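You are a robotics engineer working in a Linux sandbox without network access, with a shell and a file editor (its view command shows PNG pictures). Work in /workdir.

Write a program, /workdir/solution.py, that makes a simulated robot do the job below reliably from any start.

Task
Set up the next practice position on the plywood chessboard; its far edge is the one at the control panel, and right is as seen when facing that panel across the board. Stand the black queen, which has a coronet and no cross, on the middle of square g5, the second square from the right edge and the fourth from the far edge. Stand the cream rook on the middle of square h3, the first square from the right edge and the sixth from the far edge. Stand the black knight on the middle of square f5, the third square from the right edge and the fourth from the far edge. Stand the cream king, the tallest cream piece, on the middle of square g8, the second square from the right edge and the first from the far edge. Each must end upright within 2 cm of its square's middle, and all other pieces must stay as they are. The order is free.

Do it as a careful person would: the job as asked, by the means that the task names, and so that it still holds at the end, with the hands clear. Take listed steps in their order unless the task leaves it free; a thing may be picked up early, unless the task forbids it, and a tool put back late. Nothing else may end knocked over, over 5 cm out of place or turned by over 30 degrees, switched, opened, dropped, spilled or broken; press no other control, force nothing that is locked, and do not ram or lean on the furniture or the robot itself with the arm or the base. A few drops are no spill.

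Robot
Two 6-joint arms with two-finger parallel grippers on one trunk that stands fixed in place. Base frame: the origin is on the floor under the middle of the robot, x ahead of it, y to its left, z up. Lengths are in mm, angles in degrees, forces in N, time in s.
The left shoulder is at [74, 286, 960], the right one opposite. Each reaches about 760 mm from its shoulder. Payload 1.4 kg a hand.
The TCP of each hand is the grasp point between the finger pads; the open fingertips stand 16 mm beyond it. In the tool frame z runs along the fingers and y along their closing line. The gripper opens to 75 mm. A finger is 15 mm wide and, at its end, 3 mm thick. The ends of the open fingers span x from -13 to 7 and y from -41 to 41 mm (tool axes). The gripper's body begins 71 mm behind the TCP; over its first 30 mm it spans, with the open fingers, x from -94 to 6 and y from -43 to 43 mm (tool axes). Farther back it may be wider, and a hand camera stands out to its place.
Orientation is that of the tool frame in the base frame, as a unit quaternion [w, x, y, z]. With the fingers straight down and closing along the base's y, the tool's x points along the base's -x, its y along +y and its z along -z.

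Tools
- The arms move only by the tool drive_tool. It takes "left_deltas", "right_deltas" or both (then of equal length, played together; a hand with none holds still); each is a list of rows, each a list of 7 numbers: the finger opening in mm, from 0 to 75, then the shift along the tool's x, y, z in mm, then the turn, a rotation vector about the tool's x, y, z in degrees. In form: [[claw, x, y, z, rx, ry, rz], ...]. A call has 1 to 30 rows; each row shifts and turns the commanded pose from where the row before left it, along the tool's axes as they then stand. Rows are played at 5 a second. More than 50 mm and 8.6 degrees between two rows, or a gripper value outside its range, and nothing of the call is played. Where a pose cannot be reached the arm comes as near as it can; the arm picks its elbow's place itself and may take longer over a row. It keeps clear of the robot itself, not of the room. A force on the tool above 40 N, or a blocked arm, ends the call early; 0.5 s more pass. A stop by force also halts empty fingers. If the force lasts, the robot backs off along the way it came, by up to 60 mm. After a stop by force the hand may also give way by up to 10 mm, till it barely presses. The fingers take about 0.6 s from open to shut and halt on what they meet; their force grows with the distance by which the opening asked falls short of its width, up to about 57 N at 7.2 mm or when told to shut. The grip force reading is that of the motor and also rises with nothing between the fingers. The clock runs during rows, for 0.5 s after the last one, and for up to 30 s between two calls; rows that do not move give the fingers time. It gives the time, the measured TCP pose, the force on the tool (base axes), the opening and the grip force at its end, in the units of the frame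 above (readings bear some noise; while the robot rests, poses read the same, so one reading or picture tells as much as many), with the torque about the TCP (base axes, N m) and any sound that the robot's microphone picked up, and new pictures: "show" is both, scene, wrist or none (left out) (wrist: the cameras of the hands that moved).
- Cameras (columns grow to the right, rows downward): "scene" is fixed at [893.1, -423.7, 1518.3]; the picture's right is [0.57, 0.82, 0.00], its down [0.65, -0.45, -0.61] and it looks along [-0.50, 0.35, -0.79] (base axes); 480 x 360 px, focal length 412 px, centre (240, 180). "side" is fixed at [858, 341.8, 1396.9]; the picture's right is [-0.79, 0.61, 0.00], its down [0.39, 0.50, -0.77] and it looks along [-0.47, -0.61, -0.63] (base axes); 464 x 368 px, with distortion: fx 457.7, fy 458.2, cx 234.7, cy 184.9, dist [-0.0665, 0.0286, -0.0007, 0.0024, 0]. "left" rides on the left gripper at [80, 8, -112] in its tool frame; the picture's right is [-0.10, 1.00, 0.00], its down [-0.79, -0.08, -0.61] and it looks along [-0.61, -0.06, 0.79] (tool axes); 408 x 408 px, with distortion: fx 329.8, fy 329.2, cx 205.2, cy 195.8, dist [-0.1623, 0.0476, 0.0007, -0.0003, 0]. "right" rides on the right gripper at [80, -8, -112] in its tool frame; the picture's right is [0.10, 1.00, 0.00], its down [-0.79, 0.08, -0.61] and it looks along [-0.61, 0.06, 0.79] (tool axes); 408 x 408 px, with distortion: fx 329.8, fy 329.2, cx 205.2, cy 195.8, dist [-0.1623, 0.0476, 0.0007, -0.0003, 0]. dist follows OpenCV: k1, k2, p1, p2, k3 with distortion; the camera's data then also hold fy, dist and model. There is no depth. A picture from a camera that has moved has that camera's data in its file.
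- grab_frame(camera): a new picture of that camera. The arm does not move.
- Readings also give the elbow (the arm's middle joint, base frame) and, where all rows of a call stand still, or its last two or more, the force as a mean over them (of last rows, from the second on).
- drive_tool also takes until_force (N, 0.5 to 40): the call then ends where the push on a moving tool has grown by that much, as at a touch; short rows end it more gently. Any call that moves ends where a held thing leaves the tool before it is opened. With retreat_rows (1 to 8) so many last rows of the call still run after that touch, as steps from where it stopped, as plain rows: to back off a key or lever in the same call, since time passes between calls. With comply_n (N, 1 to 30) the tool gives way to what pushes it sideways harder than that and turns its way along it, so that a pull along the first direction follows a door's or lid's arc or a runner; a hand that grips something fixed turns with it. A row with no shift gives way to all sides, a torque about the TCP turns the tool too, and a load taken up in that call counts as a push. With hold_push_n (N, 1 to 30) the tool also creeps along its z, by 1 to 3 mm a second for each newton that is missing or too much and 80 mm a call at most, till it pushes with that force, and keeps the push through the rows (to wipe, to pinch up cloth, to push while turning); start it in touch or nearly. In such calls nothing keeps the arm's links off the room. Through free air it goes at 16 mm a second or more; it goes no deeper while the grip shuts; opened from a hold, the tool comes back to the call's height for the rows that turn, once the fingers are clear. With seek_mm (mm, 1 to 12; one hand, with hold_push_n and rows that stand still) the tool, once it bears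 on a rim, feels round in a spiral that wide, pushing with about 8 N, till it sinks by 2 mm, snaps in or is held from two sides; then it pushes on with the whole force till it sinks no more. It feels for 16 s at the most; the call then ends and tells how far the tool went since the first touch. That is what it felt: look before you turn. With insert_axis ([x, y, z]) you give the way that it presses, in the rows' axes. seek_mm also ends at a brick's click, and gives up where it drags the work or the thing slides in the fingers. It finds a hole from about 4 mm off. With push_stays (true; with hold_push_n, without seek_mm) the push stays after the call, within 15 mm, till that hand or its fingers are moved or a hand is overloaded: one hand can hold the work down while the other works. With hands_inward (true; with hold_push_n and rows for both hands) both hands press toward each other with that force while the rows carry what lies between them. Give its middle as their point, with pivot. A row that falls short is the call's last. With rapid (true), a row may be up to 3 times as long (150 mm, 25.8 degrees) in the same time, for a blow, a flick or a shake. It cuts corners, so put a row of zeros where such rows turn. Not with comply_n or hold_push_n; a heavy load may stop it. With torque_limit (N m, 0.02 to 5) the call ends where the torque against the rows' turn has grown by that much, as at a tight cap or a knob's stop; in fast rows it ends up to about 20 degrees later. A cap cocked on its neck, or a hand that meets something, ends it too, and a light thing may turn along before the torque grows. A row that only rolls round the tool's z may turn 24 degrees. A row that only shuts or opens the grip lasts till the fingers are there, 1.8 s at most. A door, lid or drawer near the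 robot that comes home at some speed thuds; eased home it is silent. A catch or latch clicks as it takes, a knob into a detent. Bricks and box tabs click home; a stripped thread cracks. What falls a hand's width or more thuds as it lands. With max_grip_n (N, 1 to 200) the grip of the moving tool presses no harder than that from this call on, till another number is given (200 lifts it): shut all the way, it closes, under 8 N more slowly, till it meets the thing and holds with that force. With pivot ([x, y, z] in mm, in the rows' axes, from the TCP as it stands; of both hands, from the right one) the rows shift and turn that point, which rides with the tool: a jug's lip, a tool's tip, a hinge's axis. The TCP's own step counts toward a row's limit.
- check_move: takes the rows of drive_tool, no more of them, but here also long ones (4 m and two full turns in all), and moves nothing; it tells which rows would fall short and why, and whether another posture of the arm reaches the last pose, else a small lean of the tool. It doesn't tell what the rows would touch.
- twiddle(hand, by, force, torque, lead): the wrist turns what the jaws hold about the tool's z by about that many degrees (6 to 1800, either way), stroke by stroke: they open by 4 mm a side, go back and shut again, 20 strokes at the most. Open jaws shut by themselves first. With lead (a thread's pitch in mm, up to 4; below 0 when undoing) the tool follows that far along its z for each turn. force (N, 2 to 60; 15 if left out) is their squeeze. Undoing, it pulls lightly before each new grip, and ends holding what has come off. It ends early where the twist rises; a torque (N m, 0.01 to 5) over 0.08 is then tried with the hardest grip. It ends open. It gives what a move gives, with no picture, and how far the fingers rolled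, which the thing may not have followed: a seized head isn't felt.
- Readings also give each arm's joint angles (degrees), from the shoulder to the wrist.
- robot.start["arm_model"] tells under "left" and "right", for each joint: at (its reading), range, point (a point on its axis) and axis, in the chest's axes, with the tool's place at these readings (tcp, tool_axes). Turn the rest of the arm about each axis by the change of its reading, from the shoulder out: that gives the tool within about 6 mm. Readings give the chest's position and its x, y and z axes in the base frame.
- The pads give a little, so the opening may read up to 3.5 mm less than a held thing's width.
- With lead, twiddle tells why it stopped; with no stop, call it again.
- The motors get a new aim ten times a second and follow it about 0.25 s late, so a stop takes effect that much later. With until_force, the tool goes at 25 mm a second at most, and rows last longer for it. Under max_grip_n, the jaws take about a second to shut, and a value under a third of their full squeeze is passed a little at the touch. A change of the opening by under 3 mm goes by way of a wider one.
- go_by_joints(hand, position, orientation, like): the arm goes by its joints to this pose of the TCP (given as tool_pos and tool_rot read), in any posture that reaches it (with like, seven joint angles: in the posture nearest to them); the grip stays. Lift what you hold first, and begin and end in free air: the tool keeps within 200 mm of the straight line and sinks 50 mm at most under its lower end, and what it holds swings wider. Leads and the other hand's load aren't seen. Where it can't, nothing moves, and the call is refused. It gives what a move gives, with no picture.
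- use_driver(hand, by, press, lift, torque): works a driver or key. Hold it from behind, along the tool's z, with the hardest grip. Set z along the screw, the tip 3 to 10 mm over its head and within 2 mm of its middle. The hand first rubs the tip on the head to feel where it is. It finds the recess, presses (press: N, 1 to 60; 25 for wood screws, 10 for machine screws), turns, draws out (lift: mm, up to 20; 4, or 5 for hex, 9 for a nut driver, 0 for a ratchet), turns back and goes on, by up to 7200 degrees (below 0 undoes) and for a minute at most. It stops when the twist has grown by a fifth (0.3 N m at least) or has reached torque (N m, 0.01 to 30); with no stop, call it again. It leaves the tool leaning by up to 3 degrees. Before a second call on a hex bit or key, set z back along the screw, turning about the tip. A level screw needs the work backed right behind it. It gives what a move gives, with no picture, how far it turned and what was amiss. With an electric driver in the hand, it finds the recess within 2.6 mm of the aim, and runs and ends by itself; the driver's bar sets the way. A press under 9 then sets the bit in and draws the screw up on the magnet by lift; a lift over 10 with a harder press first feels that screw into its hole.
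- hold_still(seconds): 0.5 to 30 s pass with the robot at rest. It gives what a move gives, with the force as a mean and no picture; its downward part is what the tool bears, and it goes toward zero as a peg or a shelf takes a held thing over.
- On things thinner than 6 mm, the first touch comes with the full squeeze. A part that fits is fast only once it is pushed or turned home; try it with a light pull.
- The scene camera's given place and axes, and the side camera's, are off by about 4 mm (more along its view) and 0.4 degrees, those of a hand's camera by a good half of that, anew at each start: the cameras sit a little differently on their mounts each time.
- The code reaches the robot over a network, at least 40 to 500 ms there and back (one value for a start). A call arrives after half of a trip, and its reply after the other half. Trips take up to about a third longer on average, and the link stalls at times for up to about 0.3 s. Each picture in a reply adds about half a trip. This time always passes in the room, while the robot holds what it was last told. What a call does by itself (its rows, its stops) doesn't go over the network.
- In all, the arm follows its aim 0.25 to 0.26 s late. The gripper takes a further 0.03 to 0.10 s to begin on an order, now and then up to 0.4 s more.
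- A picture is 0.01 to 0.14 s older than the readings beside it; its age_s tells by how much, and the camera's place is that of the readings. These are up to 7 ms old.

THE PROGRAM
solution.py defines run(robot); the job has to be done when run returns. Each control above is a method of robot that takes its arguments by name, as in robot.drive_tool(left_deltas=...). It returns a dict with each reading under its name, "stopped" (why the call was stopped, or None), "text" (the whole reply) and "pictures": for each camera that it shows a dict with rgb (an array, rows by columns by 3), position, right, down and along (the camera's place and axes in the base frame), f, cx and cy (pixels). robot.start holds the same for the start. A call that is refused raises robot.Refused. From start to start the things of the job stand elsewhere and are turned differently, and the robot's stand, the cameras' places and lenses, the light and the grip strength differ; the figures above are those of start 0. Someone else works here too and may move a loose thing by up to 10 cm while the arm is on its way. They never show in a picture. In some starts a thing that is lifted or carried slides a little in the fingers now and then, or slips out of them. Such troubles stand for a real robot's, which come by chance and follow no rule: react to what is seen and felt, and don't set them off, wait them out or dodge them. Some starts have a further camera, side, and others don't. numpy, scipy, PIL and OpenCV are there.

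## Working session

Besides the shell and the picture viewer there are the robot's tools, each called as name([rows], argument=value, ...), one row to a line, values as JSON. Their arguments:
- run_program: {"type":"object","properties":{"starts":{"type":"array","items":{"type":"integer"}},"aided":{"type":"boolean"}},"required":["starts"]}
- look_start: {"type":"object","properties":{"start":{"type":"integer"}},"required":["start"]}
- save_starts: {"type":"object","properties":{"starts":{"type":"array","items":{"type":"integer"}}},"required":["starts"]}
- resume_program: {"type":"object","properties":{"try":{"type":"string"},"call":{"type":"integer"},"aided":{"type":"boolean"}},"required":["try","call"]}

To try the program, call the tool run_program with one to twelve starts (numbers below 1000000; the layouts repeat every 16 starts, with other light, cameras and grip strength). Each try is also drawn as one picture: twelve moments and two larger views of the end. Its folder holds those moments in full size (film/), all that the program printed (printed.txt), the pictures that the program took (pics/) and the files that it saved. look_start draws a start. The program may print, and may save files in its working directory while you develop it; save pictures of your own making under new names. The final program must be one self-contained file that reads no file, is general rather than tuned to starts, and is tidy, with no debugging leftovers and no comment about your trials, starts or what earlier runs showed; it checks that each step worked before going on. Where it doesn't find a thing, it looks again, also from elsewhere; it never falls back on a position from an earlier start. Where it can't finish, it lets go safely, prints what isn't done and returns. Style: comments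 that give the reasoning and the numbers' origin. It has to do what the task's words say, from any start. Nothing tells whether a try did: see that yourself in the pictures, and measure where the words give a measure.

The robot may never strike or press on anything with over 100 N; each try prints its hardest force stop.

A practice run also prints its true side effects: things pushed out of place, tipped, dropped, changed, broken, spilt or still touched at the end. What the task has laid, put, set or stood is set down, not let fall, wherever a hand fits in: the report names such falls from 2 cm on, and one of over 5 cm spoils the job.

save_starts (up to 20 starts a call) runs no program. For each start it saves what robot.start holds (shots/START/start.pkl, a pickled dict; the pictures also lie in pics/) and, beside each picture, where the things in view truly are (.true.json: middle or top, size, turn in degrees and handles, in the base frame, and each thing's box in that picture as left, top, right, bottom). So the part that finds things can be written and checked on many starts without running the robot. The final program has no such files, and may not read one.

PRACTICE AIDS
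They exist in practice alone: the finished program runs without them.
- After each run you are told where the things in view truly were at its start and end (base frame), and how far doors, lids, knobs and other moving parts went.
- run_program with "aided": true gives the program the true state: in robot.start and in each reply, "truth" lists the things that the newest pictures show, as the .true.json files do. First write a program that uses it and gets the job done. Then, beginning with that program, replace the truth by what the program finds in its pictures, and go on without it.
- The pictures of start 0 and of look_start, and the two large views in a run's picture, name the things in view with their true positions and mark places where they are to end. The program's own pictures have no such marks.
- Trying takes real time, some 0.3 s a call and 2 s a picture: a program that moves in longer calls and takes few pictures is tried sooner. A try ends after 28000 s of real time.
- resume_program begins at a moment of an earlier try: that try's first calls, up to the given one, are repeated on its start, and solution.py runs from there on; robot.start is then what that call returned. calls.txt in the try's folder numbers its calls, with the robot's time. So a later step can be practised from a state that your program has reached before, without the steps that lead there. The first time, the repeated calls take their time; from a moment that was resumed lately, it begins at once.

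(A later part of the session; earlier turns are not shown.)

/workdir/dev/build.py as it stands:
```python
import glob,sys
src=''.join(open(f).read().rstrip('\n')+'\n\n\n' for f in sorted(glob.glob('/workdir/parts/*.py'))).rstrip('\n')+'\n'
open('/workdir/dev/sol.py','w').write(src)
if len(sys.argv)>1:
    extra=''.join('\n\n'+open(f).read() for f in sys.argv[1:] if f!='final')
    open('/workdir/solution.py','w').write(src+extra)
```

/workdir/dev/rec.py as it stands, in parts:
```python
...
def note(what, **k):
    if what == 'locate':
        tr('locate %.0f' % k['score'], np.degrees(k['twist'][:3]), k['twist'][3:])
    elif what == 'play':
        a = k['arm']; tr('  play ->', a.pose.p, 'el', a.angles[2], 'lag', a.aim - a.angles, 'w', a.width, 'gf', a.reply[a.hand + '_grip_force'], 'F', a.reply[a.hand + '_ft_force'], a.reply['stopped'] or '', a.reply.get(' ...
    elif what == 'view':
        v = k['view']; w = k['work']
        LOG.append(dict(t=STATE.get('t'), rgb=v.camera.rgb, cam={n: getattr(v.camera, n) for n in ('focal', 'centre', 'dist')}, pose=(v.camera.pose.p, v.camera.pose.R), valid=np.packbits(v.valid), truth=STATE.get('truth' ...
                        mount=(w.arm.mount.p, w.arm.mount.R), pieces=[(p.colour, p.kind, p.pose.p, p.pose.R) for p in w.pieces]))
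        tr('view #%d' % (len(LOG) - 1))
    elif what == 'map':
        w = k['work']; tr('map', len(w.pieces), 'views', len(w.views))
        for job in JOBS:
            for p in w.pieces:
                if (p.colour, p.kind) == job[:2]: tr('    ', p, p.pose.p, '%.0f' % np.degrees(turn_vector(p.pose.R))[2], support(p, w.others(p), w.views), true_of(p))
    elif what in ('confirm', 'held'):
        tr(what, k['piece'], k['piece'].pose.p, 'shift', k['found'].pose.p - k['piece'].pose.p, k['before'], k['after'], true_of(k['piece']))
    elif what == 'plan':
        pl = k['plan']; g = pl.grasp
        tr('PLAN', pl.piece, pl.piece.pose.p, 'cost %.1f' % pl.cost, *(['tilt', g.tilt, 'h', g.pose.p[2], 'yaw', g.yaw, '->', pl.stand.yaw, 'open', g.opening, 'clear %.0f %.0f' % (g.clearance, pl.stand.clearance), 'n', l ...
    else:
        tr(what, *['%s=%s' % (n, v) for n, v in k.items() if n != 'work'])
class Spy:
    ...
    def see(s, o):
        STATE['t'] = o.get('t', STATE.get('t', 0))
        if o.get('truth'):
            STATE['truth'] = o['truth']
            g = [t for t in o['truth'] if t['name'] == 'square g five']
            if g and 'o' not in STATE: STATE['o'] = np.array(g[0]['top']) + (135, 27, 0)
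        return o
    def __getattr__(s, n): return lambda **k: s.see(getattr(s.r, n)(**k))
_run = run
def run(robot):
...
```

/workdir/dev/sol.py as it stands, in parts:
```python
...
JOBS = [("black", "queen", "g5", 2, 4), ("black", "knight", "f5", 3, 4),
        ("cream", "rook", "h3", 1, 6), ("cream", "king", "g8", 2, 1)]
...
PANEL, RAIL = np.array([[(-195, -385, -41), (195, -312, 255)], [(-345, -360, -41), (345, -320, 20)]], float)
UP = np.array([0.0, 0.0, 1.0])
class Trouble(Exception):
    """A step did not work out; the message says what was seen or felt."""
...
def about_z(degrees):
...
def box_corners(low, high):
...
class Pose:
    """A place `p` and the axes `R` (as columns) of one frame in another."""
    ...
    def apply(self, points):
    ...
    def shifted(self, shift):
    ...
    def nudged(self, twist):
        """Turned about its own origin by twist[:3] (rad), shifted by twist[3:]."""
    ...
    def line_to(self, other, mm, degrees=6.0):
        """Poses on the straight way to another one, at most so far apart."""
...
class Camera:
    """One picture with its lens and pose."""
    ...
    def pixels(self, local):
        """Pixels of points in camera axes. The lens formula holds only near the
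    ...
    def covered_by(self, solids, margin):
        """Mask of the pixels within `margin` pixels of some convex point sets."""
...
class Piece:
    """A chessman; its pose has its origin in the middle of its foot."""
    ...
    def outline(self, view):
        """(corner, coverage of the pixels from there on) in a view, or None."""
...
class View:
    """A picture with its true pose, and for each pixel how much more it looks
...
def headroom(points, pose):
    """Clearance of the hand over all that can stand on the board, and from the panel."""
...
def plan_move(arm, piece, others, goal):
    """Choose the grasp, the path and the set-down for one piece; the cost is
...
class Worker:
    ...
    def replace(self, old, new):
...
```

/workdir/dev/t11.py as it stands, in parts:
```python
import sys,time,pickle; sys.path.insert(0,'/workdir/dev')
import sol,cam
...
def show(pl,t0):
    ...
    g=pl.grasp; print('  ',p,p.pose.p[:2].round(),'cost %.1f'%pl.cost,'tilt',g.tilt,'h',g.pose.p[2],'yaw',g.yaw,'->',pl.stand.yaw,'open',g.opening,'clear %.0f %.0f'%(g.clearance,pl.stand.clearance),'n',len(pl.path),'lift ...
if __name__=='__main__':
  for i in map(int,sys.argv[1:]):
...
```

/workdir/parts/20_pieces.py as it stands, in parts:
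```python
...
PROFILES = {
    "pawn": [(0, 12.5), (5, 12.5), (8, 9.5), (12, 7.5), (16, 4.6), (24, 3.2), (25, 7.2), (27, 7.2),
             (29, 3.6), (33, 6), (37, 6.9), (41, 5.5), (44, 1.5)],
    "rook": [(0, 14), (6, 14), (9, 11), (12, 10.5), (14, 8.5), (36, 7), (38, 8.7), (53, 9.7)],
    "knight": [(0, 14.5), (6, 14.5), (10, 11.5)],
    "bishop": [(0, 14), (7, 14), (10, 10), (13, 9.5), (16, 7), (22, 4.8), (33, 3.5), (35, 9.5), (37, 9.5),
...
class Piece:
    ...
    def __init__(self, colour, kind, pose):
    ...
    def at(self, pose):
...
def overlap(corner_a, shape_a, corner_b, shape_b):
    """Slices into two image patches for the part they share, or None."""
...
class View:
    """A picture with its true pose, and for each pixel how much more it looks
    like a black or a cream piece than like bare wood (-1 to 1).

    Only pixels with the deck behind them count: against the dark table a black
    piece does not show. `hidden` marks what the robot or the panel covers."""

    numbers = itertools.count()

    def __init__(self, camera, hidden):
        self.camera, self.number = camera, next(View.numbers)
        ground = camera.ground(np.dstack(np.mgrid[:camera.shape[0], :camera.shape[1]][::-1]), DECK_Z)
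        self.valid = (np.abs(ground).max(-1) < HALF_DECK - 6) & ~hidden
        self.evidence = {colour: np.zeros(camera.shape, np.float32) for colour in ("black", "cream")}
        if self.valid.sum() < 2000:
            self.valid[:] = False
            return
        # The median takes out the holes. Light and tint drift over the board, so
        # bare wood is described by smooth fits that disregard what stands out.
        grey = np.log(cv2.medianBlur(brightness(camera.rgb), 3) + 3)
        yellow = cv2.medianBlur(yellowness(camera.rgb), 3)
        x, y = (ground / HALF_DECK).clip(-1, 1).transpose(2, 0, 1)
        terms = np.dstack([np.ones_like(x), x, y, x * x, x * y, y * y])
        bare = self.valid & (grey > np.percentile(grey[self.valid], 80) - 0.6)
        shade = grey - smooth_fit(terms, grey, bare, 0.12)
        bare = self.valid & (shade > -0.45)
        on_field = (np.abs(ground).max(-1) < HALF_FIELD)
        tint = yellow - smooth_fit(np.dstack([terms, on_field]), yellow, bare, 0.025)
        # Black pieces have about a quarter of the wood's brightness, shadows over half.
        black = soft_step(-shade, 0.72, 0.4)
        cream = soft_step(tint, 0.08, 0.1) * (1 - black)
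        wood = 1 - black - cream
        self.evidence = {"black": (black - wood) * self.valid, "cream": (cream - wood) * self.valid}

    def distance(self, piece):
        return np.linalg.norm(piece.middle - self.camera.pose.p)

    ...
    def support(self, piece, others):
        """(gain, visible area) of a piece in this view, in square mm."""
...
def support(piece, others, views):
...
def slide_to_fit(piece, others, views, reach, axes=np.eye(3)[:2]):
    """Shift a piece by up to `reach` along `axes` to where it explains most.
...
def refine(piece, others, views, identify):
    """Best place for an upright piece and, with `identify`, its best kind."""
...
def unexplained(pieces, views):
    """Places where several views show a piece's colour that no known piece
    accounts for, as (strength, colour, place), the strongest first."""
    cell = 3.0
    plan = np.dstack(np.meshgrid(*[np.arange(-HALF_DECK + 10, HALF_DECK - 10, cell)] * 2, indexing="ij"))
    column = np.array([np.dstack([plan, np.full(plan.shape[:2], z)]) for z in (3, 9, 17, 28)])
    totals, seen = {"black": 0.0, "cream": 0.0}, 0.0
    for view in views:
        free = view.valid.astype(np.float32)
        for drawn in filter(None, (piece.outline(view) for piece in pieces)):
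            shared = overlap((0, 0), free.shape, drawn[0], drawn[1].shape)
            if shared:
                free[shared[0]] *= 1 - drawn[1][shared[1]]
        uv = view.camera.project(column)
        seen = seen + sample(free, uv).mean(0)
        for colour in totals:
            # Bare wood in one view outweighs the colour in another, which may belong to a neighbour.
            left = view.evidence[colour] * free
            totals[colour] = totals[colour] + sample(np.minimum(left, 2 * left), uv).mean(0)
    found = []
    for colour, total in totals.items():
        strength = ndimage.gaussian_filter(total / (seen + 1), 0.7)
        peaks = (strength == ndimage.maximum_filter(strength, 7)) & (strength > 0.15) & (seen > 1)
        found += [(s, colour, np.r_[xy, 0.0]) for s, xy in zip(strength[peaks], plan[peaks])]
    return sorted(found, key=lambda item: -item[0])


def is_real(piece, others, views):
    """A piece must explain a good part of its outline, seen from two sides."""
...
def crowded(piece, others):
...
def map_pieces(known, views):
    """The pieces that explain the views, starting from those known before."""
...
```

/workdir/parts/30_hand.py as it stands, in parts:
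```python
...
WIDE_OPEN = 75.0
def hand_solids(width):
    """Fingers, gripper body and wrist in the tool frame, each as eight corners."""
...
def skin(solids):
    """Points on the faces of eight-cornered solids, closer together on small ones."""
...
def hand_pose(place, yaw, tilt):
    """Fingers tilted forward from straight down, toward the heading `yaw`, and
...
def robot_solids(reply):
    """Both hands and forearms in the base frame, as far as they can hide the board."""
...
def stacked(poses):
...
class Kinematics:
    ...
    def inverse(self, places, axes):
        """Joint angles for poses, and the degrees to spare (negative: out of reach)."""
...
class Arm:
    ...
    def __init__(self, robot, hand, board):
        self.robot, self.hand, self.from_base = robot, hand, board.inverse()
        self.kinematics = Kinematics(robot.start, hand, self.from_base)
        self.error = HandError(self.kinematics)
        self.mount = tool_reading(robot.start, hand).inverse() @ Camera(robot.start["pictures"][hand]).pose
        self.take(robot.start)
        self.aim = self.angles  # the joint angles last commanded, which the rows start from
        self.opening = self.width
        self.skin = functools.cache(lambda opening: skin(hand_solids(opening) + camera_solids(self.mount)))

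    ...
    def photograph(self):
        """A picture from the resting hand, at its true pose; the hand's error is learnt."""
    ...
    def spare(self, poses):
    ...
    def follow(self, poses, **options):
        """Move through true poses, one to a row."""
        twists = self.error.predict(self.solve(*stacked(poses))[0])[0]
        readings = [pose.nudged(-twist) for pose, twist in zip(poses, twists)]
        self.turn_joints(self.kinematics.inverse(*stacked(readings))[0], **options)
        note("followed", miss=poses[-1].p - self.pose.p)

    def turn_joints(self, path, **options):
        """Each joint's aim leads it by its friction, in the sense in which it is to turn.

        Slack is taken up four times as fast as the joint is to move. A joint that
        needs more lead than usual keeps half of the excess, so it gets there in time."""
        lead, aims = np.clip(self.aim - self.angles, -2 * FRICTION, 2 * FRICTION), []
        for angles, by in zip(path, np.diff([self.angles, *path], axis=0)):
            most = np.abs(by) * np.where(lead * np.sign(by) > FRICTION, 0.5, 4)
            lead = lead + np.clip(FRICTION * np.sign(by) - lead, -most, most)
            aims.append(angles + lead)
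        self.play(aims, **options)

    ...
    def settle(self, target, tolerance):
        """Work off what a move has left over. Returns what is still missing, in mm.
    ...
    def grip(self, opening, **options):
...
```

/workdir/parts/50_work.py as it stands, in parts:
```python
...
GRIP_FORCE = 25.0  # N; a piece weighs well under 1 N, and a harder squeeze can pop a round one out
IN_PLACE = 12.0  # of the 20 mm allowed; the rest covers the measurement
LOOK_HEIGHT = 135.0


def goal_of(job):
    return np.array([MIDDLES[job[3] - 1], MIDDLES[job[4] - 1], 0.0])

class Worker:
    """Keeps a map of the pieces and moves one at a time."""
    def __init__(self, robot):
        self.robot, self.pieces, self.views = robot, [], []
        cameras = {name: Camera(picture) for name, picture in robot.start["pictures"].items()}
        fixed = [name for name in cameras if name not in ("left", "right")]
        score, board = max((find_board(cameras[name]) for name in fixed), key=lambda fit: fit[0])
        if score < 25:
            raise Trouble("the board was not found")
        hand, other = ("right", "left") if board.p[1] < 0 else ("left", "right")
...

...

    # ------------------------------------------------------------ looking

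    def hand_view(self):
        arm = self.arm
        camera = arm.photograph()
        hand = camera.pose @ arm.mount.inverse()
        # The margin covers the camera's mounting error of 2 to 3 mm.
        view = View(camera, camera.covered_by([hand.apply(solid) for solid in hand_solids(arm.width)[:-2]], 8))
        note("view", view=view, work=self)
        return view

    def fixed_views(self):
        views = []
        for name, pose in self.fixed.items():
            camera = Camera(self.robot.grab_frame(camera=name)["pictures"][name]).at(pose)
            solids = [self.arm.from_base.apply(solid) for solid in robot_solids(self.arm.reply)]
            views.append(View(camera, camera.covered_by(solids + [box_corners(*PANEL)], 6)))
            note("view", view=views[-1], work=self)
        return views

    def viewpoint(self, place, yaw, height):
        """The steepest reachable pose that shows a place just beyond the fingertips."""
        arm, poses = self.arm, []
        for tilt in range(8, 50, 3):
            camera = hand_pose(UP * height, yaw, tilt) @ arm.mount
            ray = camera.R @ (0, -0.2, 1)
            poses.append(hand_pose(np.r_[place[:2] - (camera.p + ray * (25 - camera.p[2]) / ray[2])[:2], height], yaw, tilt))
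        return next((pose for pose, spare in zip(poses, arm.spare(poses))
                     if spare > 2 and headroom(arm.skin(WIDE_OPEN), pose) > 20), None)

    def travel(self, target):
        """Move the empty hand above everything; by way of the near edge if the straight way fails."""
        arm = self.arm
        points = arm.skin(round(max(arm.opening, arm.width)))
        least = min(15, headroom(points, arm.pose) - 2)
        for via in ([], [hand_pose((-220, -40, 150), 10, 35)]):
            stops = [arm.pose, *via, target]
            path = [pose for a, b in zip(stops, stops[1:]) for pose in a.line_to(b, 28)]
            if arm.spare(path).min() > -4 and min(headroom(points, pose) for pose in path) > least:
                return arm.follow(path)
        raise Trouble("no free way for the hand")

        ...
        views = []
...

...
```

View /workdir/runs/015_start3/film.png

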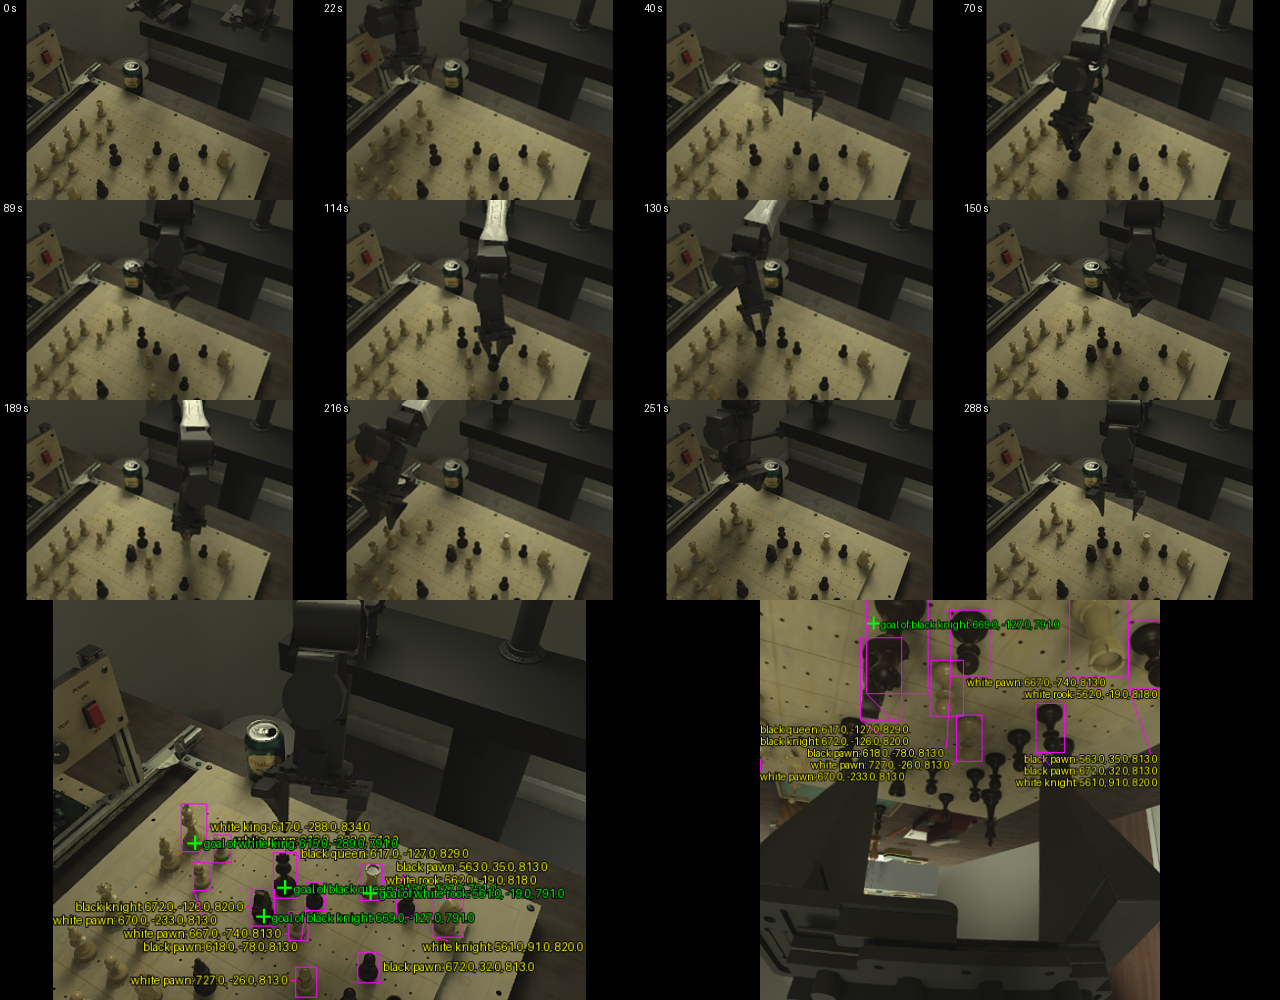

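```bash
cd /workdir && cat > dev/lv.py <<'EOF'
# usage: lv.py run idx...  -> picture | cream evidence with outlines
import sys,pickle; sys.path.insert(0,'/workdir/dev')
import numpy as np, cv2
import sol
from sol import *
sol.note=lambda *a,**k:None
def load(run): return pickle.load(open(f'/workdir/runs/{run}/log.pkl','rb'))
def cam_of(e):
    c=Camera.__new__(Camera); c.rgb=e['rgb']; c.shape=c.rgb.shape[:2]; c.pose=Pose(*e['pose']); c.__dict__.update(e['cam']); return c
def view_of(e):
    c=cam_of(e); valid=np.unpackbits(e['valid'])[:c.shape[0]*c.shape[1]].reshape(c.shape)>0
    return View(c,~valid)
def pieces_of(e): return [Piece(c,k,Pose(p,R)) for c,k,p,R in e['pieces']]
def draw(img,v,pieces,col=(255,0,0)):
    for p in pieces:
        d=p.outline(v)
        if d is None: continue
        cs,_=cv2.findContours((d[1]>.5).astype(np.uint8),cv2.RETR_EXTERNAL,cv2.CHAIN_APPROX_NONE)
        cv2.drawContours(img,[c+d[0] for c in cs],-1,col,1)
if __name__=='__main__':
    o,L=load(sys.argv[1]); tiles=[]
    for i in map(int,sys.argv[2:]):
        e=L[i]; v=view_of(e); a=np.clip(v.camera.rgb*(200/np.percentile(v.camera.rgb,97)),0,255).astype(np.uint8)
        ev=np.dstack([127+127*v.evidence['cream'],127+127*v.evidence['cream'],127+127*v.evidence['black']]).astype(np.uint8)
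        draw(ev,v,pieces_of(e))
        t=np.vstack([cv2.resize(x,(340,340),interpolation=cv2.INTER_AREA) for x in (a,ev)]); cv2.putText(t,str(i),(5,20),0,.6,(0,255,0),2); tiles.append(t)
    cv2.imwrite('/workdir/v/lv.png',np.hstack(tiles)[...,::-1])
EOF
grep -B1 -e 'confirm cream king' -e 'held cream king' runs/015_start3/trace.txt | grep view | tr '\n' ' '; python3 - <<'EOF'
import pickle,numpy as np
o,L=pickle.load(open('/workdir/runs/015_start3/log.pkl','rb'))
for i,e in enumerate(L[:30]):
    print(i,e['t'],[(np.array(t['centre'])-o)[:2].tolist() for t in e['truth'] if t['name']=='white rook'],end='; ')
EOF
```

```text
 214.0 view #60  215.9 view #61  220.0 view #62  226.3 view #63  229.6 view #64  232.3 view #65  235.1 view #66  237.2 view #67  239.9 view #68  241.9 view #69  244.1 view #70  247.3 view #71 0 11.9 [[-162.0, -195.0]]; 1 11.9 [[-162.0, -195.0]]; 2 11.9 [[-162.0, -195.0]]; 3 17.8 [[-162.0, -195.0]]; 4 21.9 [[-162.0, -195.0]]; 5 25.2 [[-182.0, -115.0]]; 6 29.2 [[-182.0, -115.0]]; 7 31.5 [[-182.0, -115.0]]; 8 34.4 [[-182.0, -115.0]]; 9 37.2 [[-182.0, -115.0]]; 10 40.0 [[-182.0, -115.0]]; 11 59.2 [[-182.0, -115.0]]; 12 61.3 [[-182.0, -115.0]]; 13 64.0 [[-182.0, -115.0]]; 14 69.8 [[-182.0, -115.0]]; 15 72.7 [[-182.0, -115.0]]; 16 75.3 [[-182.0, -115.0]]; 17 77.5 [[-182.0, -115.0]]; 18 79.8 [[-182.0, -115.0]]; 19 82.1 [[-182.0, -115.0]]; 20 85.2 [[-182.0, -115.0]]; 21 88.7 [[-182.0, -115.0]]; 22 88.7 [[-182.0, -115.0]]; 23 88.7 [[-182.0, -115.0]]; 24 93.1 [[-182.0, -115.0]]; 25 106.6 [[-182.0, -115.0]]; 26 108.8 [[-182.0, -115.0]]; 27 111.2 [[-182.0, -115.0]]; 28 115.8 [[-182.0, -115.0]]; 29 118.8 [[-182.0, -115.0]]; 
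```

```bash
cd /workdir && export OMP_NUM_THREADS=1 && python3 dev/lv.py 015_start3 60 62 63 65; grep -m8 -A4 ' map' runs/015_start3/trace.txt | head -6
```

```text
  40.0 map 27 views 11
  40.0      black queen [-49.5 -58.    0. ] 0 [ 9031.5 10761.4] TRUE [-50. -58.] z0.0 tilt 0 yaw 74.0
  40.0      black knight [-112.7   84.6    0. ] 60 [5657.5 6866.9] TRUE [-112.   85.] z0.0 tilt 0 yaw 58.0
  40.0      cream rook [-162.1 -195.3    0. ] 0 [1475.3 5339.3] TRUE [-182. -115.] z0.0 tilt 0 yaw 116.0
  40.0      cream king [ -29.  -193.2    0. ] 0 [2755.4 5827. ] TRUE [ -29. -193.] z0.0 tilt 0 yaw -172.0
--
```

View /workdir/v/lv.png

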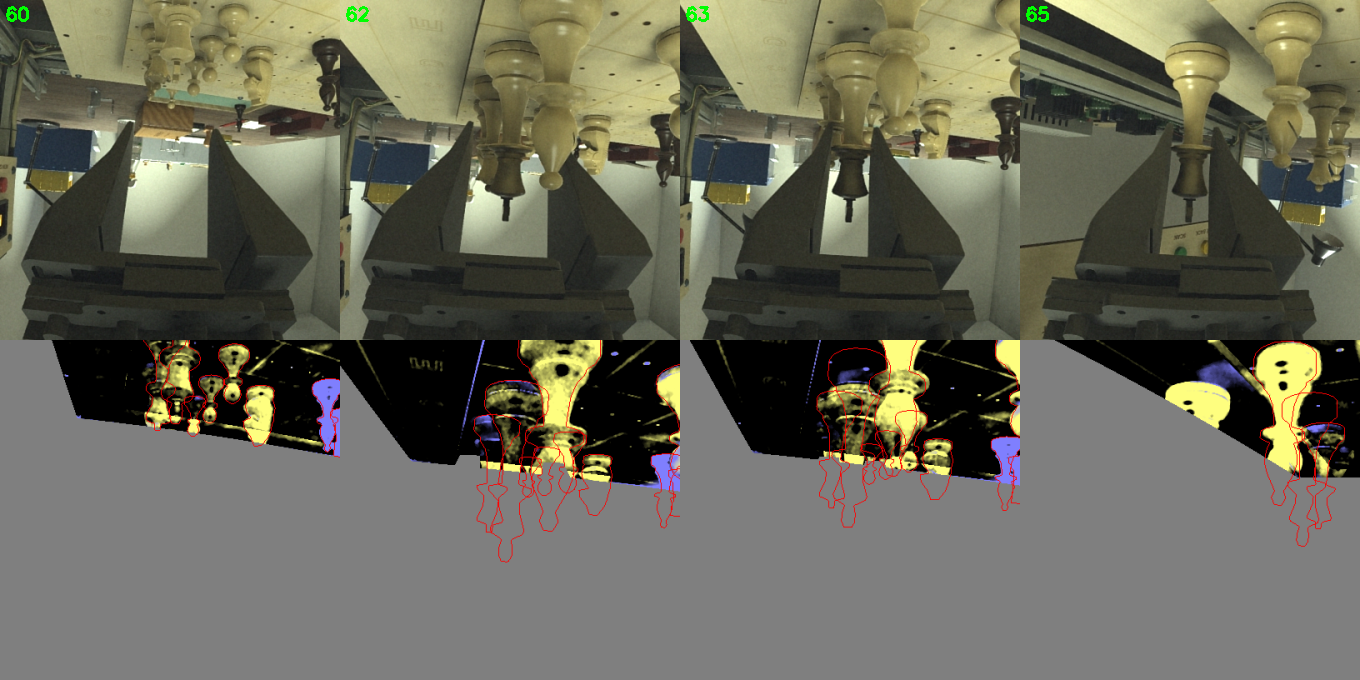

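```bash
cd /workdir && export OMP_NUM_THREADS=1 && python3 - <<'EOF'
s=open('parts/20_pieces.py').read()
s=s.replace('''    piece does not show. `hidden` marks what the robot or the panel covers."""
''','''    piece does not show. `hidden` marks what the robot or the panel covers, and
    `known` are the pieces thought to be there, which are not taken for wood."""
''').replace("def __init__(self, camera, hidden):","def __init__(self, camera, hidden, known):")
s=s.replace('''        if self.valid.sum() < 2000:
''','''        open_ground = self.valid & (self.cover(known, 5) < 0.1)
        if open_ground.sum() < 1500:
''')
s=s.replace("bare = self.valid & (grey > np.percentile(grey[self.valid], 80) - 0.6)","bare = open_ground & (grey > np.percentile(grey[open_ground], 80) - 0.6)")
s=s.replace("bare = self.valid & (shade > -0.45)","bare = open_ground & (shade > -0.45)")
s=s.replace('''    def distance(self, piece):
''','''    def cover(self, pieces, grow=1):
        """How far each pixel is covered by some pieces, grown to squares of `grow` pixels."""
        cover = np.zeros(self.camera.shape, np.float32)
        for corner, drawn in filter(None, (piece.outline(self) for piece in pieces)):
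            shared = overlap((0, 0), cover.shape, corner, drawn.shape)
            if shared:
                cover[shared[0]] = np.maximum(cover[shared[0]], drawn[shared[1]])
        return cv2.dilate(cover, np.ones((grow, grow), np.uint8))

    def distance(self, piece):
''')
s=s.replace('''        free = view.valid.astype(np.float32)
        for drawn in filter(None, (piece.outline(view) for piece in pieces)):
            shared = overlap((0, 0), free.shape, drawn[0], drawn[1].shape)
            if shared:
                free[shared[0]] *= 1 - drawn[1][shared[1]]
''','''        free = view.valid * (1 - view.cover(pieces))
''')
open('parts/20_pieces.py','w').write(s)
s=open('dev/lv.py').read()
s=s.replace("return View(c,~valid)","return View(c,~valid,pieces_of(e) if known is None else known)").replace("def view_of(e):","def view_of(e,known=None):")
open('dev/lv.py','w').write(s)
EOF
python3 dev/build.py && python3 dev/lv.py 015_start3 60 61 62 71
```

```text
(no output)
```

View /workdir/v/lv.png

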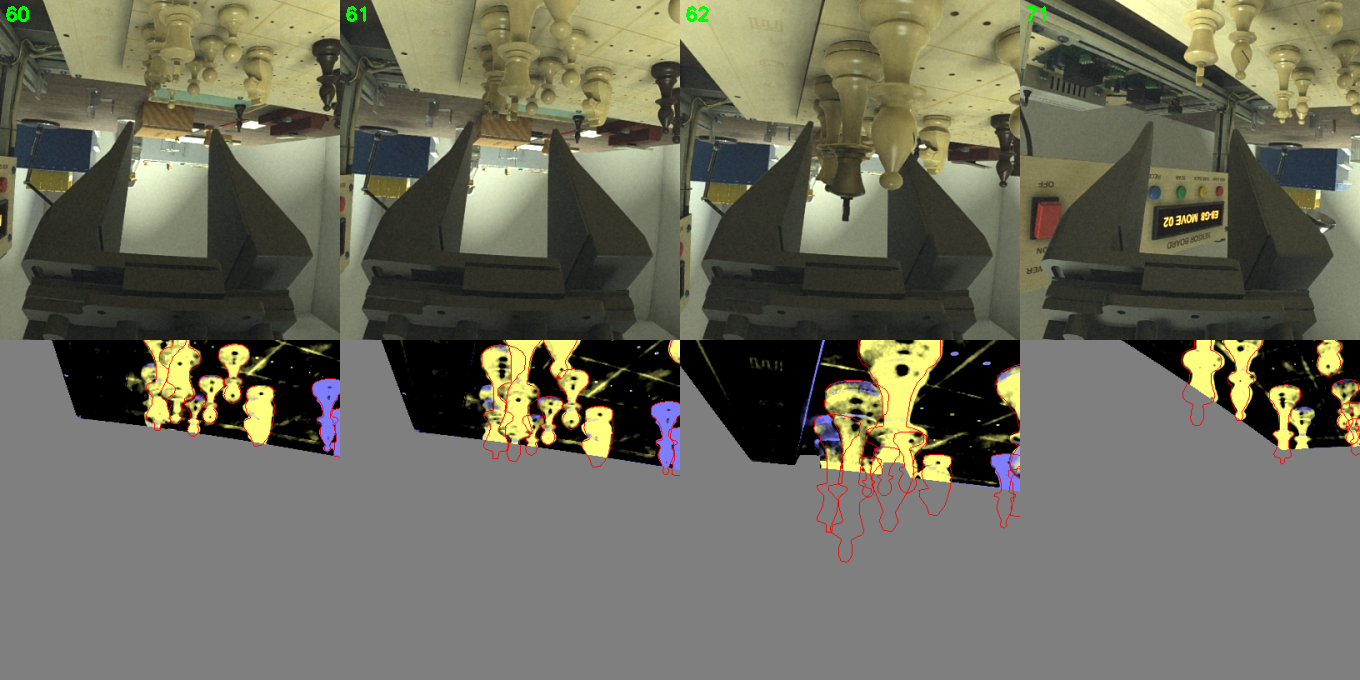

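```bash
cd /workdir && export OMP_NUM_THREADS=1 && python3 - <<'EOF'
s=open('parts/20_pieces.py').read()
s+='''

def surprise(pieces, views):
    """What some views show within the hand's reach that is not on the map, or None."""
    for piece in pieces:
        gain, area = support(piece, [other for other in pieces if other is not piece], views)
        if piece.pose.p[0] < WITHIN_REACH and area > 200 and gain < -0.4 * area:
            return f"the {piece} is no longer where it was"
    for strength, colour, place in unexplained(pieces, views):
        piece = Piece(colour, "pawn", Pose(place))
        if strength > 0.35 and place[0] < WITHIN_REACH and not crowded(piece, pieces):
            if is_real(refine(piece, pieces, views, False), pieces, views):
                return f"something {colour} has turned up on the board"
    return None
'''
s=s.replace('''def surprise(''','''WITHIN_REACH = 70.0  # the hand gets no farther across the board than file c


def surprise(''')
open('parts/20_pieces.py','w').write(s)

s=open('parts/30_hand.py').read()
s=s.replace('''        self.opening = self.width
''','''        self.sag = np.zeros(6)  # how far each joint hangs under its aim, friction aside
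        self.opening = self.width
''')
s=s.replace('''        self.turn_joints(self.kinematics.inverse(*stacked(readings))[0], **options)
''','''        path = self.kinematics.inverse(*stacked(readings))[0]
        self.turn_joints(path, **options)
        # Single moves scatter and may end on the board, so each teaches only a little.
        self.sag += np.clip(0.25 * (path[-1] - self.angles), -0.1, 0.1)
''')
s=s.replace("np.clip(self.aim - self.angles, -2","np.clip(self.aim - self.angles - self.sag, -2").replace("aims.append(angles + lead)","aims.append(angles + self.sag + lead)")
s=s.replace('note("followed", miss=poses[-1].p - self.pose.p)','note("followed", miss=poses[-1].p - self.pose.p, sag=self.sag.round(2).tolist())')
open('parts/30_hand.py','w').write(s)

s=open('parts/50_work.py').read()
i=s.index('    # ------------------------------------------------------------ looking')
s=s[:i]+'''    # ------------------------------------------------------------ looking

    def hand_view(self):
        arm = self.arm
        camera = arm.photograph()
        self.follow_load()
        # The margin covers the camera's mounting error of 2 to 3 mm.
        fingers = camera.covered_by([arm.pose.apply(solid) for solid in hand_solids(arm.width)[:-2]], 8)
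        view = View(camera, fingers, self.pieces)
        note("view", view=view, work=self, name="hand")
        return view

    def fixed_views(self):
        views = []
        for name, pose in self.fixed.items():
            camera = Camera(self.robot.grab_frame(camera=name)["pictures"][name]).at(pose)
            solids = [self.arm.from_base.apply(solid) for solid in robot_solids(self.arm.reply)]
            views.append(View(camera, camera.covered_by(solids + [box_corners(*PANEL)], 6), self.pieces))
            note("view", view=views[-1], work=self, name=name)
        return views

    def viewpoint(self, place, yaw, height):
        """The steepest reachable pose that shows a place just beyond the fingertips."""
        arm, poses = self.arm, []
        for tilt in range(8, 50, 3):
            camera = hand_pose(UP * height, yaw, tilt) @ arm.mount
            ray = camera.R @ (0, -0.2, 1)
            poses.append(hand_pose(np.r_[place[:2] - (camera.p + ray * (25 - camera.p[2]) / ray[2])[:2], height], yaw, tilt))
        return next((pose for pose, spare in zip(poses, arm.spare(poses))
                     if spare > 2 and headroom(arm.skin(WIDE_OPEN), pose) > 20), None)

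    def travel(self, target):
        """Move the empty hand above everything; by way of the near edge if the straight way fails."""
        arm = self.arm
        points = arm.skin(round(max(arm.opening, arm.width)))
        least = min(15, headroom(points, arm.pose) - 2)
        for via in ([], [hand_pose((-220, -40, 150), 10, 35)]):
            stops = [arm.pose, *via, target]
            path = [pose for a, b in zip(stops, stops[1:]) for pose in a.line_to(b, 28)]
            if arm.spare(path).min() > -4 and min(headroom(points, pose) for pose in path) > least:
                return arm.follow(path)
        raise Trouble("no free way for the hand")

    def survey(self):
        """Map the pieces from all round; once more if one was moved between the pictures."""
        self.arm.opening = WIDE_OPEN
        for _ in range(3):
            self.views = []
            for place, yaw in LOOKS:
                # Until a picture has shown the hand's error, it stays higher.
                pose = self.viewpoint(place, yaw, LOOK_HEIGHT if len(self.arm.error.angles) else LOOK_HEIGHT + 45)
                if pose:
                    self.travel(pose)
                    view = self.hand_view()
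                    self.views += [view] if self.arm.sure else []
            self.views += self.fixed_views()
            self.pieces = map_pieces(self.pieces, self.views)
            note("map", work=self)
            found = [surprise(self.pieces, self.views[i:i + 3]) for i in range(len(self.views) - 2)]
            note("windows", found=[(i, f) for i, f in enumerate(found) if f])
            if not any(found):
                break

    def watch(self, views):
        """Stop if the board is no longer as the plan has it."""
        news = surprise(self.pieces, views)
        if news:
            raise Trouble(news)

    def find(self, job):
        """The piece of a job. Of several that might be it, the one least like any other kind."""
        def certainty(piece):
            others = self.others(piece)
            rivals = [Piece(piece.colour, kind, piece.pose) for kind in PROFILES if kind != piece.kind]
            return support(piece, others, self.views)[0] - max(support(r, others, self.views)[0] for r in rivals)

        return max((piece for piece in self.pieces if (piece.colour, piece.kind) == job[:2]), key=certainty, default=None)

    def others(self, piece):
        return [other for other in self.pieces if other is not piece]

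    def replace(self, old, new):
        self.pieces = self.others(old) + [new]
        return new

    def done(self, job):
        piece = self.find(job)
        return bool(piece) and piece.upright and np.linalg.norm(piece.pose.p - goal_of(job)) < IN_PLACE

    # ------------------------------------------------------------ moving a piece

    def follow_load(self):
        if self.load:
            self.load = self.replace(self.load, self.load.at(self.arm.pose @ self.held))

    def confirm(self, piece, views):
        """Measure a standing piece again from where the hand is."""
        self.watch(views)
        others = self.others(piece)
        _, found = slide_to_fit(piece, others, views, 12)
        note("confirm", piece=piece, found=found, before=support(piece, others, views), after=support(found, others, views))

    def pick(self, plan):
        arm, grasp, piece = self.arm, plan.grasp, plan.piece
        arm.opening = grasp.opening
        self.travel(grasp.hover)
        self.confirm(piece, [self.hand_view()] + self.fixed_views())
        # The fingertips are still clear of the piece's top here.
        share = min(1.0, (piece.height + 24 - grasp.pose.p[2]) / (grasp.hover.p - grasp.pose.p)[2])
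        above = grasp.pose.shifted(share * (grasp.hover.p - grasp.pose.p))
        arm.follow(grasp.hover.line_to(above, 12))
        self.confirm(piece, [self.hand_view()])
        arm.settle(above, 5)
        arm.follow(above.line_to(grasp.pose, 9))
        self.confirm(piece, [self.hand_view()])
        miss = arm.settle(grasp.pose, 3)
        note("at grasp", miss=miss, work=self)
        arm.grip(0, max_grip_n=GRIP_FORCE)
        note("gripped", work=self)
        if arm.width < 4:
            raise Trouble(f"the fingers closed beside the {piece}")
        self.load, self.held = piece, arm.pose.inverse() @ piece.pose

    def check_load(self, views):
        piece, others = self.load, self.others(self.load)
        _, found = slide_to_fit(piece, others, views[:1], 12, np.array([piece.pose.R[:, 2], self.arm.pose.R[:, 1]]))
        note("held", piece=piece, found=found, before=views[0].support(piece, others), after=views[0].support(found, others), work=self)
        self.held = self.arm.pose.inverse() @ found.pose
        self.follow_load()
        news = surprise(self.pieces, views)
        if news:
            note("NEWS", news=news)

    def carry(self, plan):
        arm, path = self.arm, plan.path
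        arm.follow(arm.pose.line_to(path[0], 6))
        arm.settle(path[0], 6)
        self.check_load([self.hand_view()])
        for i in range(1, len(path), 7):
            arm.follow(path[i:i + 7])
            self.check_load([self.hand_view()] + self.fixed_views())

    def put(self, plan):
        arm, stand = self.arm, plan.stand
        target = Pose(plan.goal - stand.pose.R @ self.held.p, stand.pose.R)
        above = Pose(np.r_[target.p[:2], arm.pose.p[2]], target.R)
        arm.settle(above, 4)
        arm.follow(above.line_to(target.shifted(-5 * UP), 4))
        self.check_load([self.hand_view()])
        piece = self.replace(self.load, self.load.at(Pose(np.r_[self.load.pose.p[:2], 0], about_z(stand.yaw - plan.grasp.yaw) @ plan.piece.pose.R)))
        self.load = None
        arm.grip(stand.opening)
        arm.follow(arm.pose.line_to(stand.hover, 10))

    def withdraw(self):
        """Open the hand and take it straight up; far out it has to tilt to stay within reach."""
        arm = self.arm
        self.load = None
        if arm.opening == 0:
            arm.grip(36)
        lift = 22 - headroom(arm.skin(round(arm.opening)), arm.pose)
        if lift > 7:
            tops = [arm.pose.nudged(np.r_[-arm.pose.R[:, 1] * np.radians(by), UP * (lift + 2.5 * by)]) for by in range(0, 25, 3)]
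            arm.follow(arm.pose.line_to(tops[np.minimum(arm.spare(tops), 0).argmax()], 10))

    def plan(self, job, pieces, piece):
        return plan_move(self.arm, piece, [other for other in pieces if other is not piece], goal_of(job))

    def choose(self, jobs):
        """The next move. A piece set down can hinder the next, so two are planned both ways round."""
        plans = [self.plan(job, self.pieces, self.find(job)) for job in jobs[:2]]
        if len(plans) == 1:
            return plans[0]

        def total(k):
            first = plans[k]
            if not first.grasp:
                return np.inf
            moved = first.piece.at(Pose(first.goal, about_z(first.stand.yaw - first.grasp.yaw) @ first.piece.pose.R))
            return first.cost + min(self.plan(jobs[1 - k], self.others(first.piece) + [moved], plans[1 - k].piece).cost, 1000)

        return plans[min(range(2), key=total)]

    def work(self):
        for _ in range(8):
            self.survey()
            jobs = [job for job in JOBS if not self.done(job) and self.find(job)]
            if not jobs:
                break
            plan = self.choose(jobs)
            note("plan", plan=plan)
            if not plan.grasp:
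                break
            try:
                self.pick(plan)
                self.carry(plan)
                self.put(plan)
            except Trouble as trouble:
                print(trouble)
                note("TROUBLE", why=trouble)
                self.hand_view()
                self.fixed_views()
                self.withdraw()
        print([int(self.done(job)) for job in JOBS])


def run(robot):
    try:
        Worker(robot).work()
    except Trouble as trouble:
        print("Not done:", trouble)
'''
s=s.replace('''LOOK_HEIGHT = 135.0
''','''LOOK_HEIGHT = 135.0
# Places to look at and the hand's heading for each: all within reach, from several sides.
LOOKS = [((-160, -150), 0), ((-130, -170), -40), ((-120, -170), 30), ((-40, -100), -20), ((-30, -40), 40),
         ((-120, 60), 60), ((-130, 90), 25), ((-140, 80), -15), ((-30, 60), 20)]
''').replace("        self.robot, self.pieces, self.views = robot, [], []\n","        self.robot, self.pieces, self.views = robot, [], []\n        self.load = self.held = None  # the piece in the hand, and its pose in the tool frame\n")
open('parts/50_work.py','w').write(s)

s=open('dev/rec.py').read()
s=s.replace("mount=(w.arm.mount.p, w.arm.mount.R),","name=k['name'], load=[i for i, p in enumerate(w.pieces) if p is w.load], hand=(w.arm.pose.p, w.arm.pose.R), mount=(w.arm.mount.p, w.arm.mount.R),")
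s=s.replace("""        if o.get('truth'):
            STATE['truth'] = o['truth']
""","""        if o.get('truth'):
            STATE['truth'] = o['truth']
            for t in o['truth']:
                key = t.get('id') or t['name']
                if t['name'] in ('black queen', 'white king') or t['name'] in ('white rook', 'black knight') and abs(t['centre'][0]) < 2000:
                    pass
""" if False else """        if o.get('truth'):
            STATE['truth'] = o['truth']
""")
open('dev/rec.py','w').write(s)
EOF
python3 dev/build.py dev/rec.py && python3 - <<'EOF'
import pickle
o,L=pickle.load(open('/workdir/runs/015_start3/log.pkl','rb'))
print(L[5]['truth'][0]); print([t['name'] for t in L[5]['truth']])
o,L=pickle.load(open('/workdir/runs/008_start3/log.pkl','rb'))
print([(e['t'],[t['centre'][:2] for t in e['truth'] if t['name']=='white rook']) for e in L][-3:])
EOF
```

```text
{'name': 'black queen', 'centre': [700.0, -158.0, 829.0], 'size': [32.0, 32.0, 76.0], 'yaw': 74.0, 'tilt': 0, 'foot_top_z': [791.0, 867.0]}
['black queen', 'square g five', 'white rook', 'square h three', 'black knight', 'square f five', 'white king', 'square g eight', 'white pawn', 'black pawn', 'white pawn', 'white pawn', 'white bishop', 'ring pull', 'white pawn', 'black bishop']
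[(0, [[588.0, -295.0]]), (0, [[588.0, -295.0]]), (0, [[588.0, -295.0]])]
```

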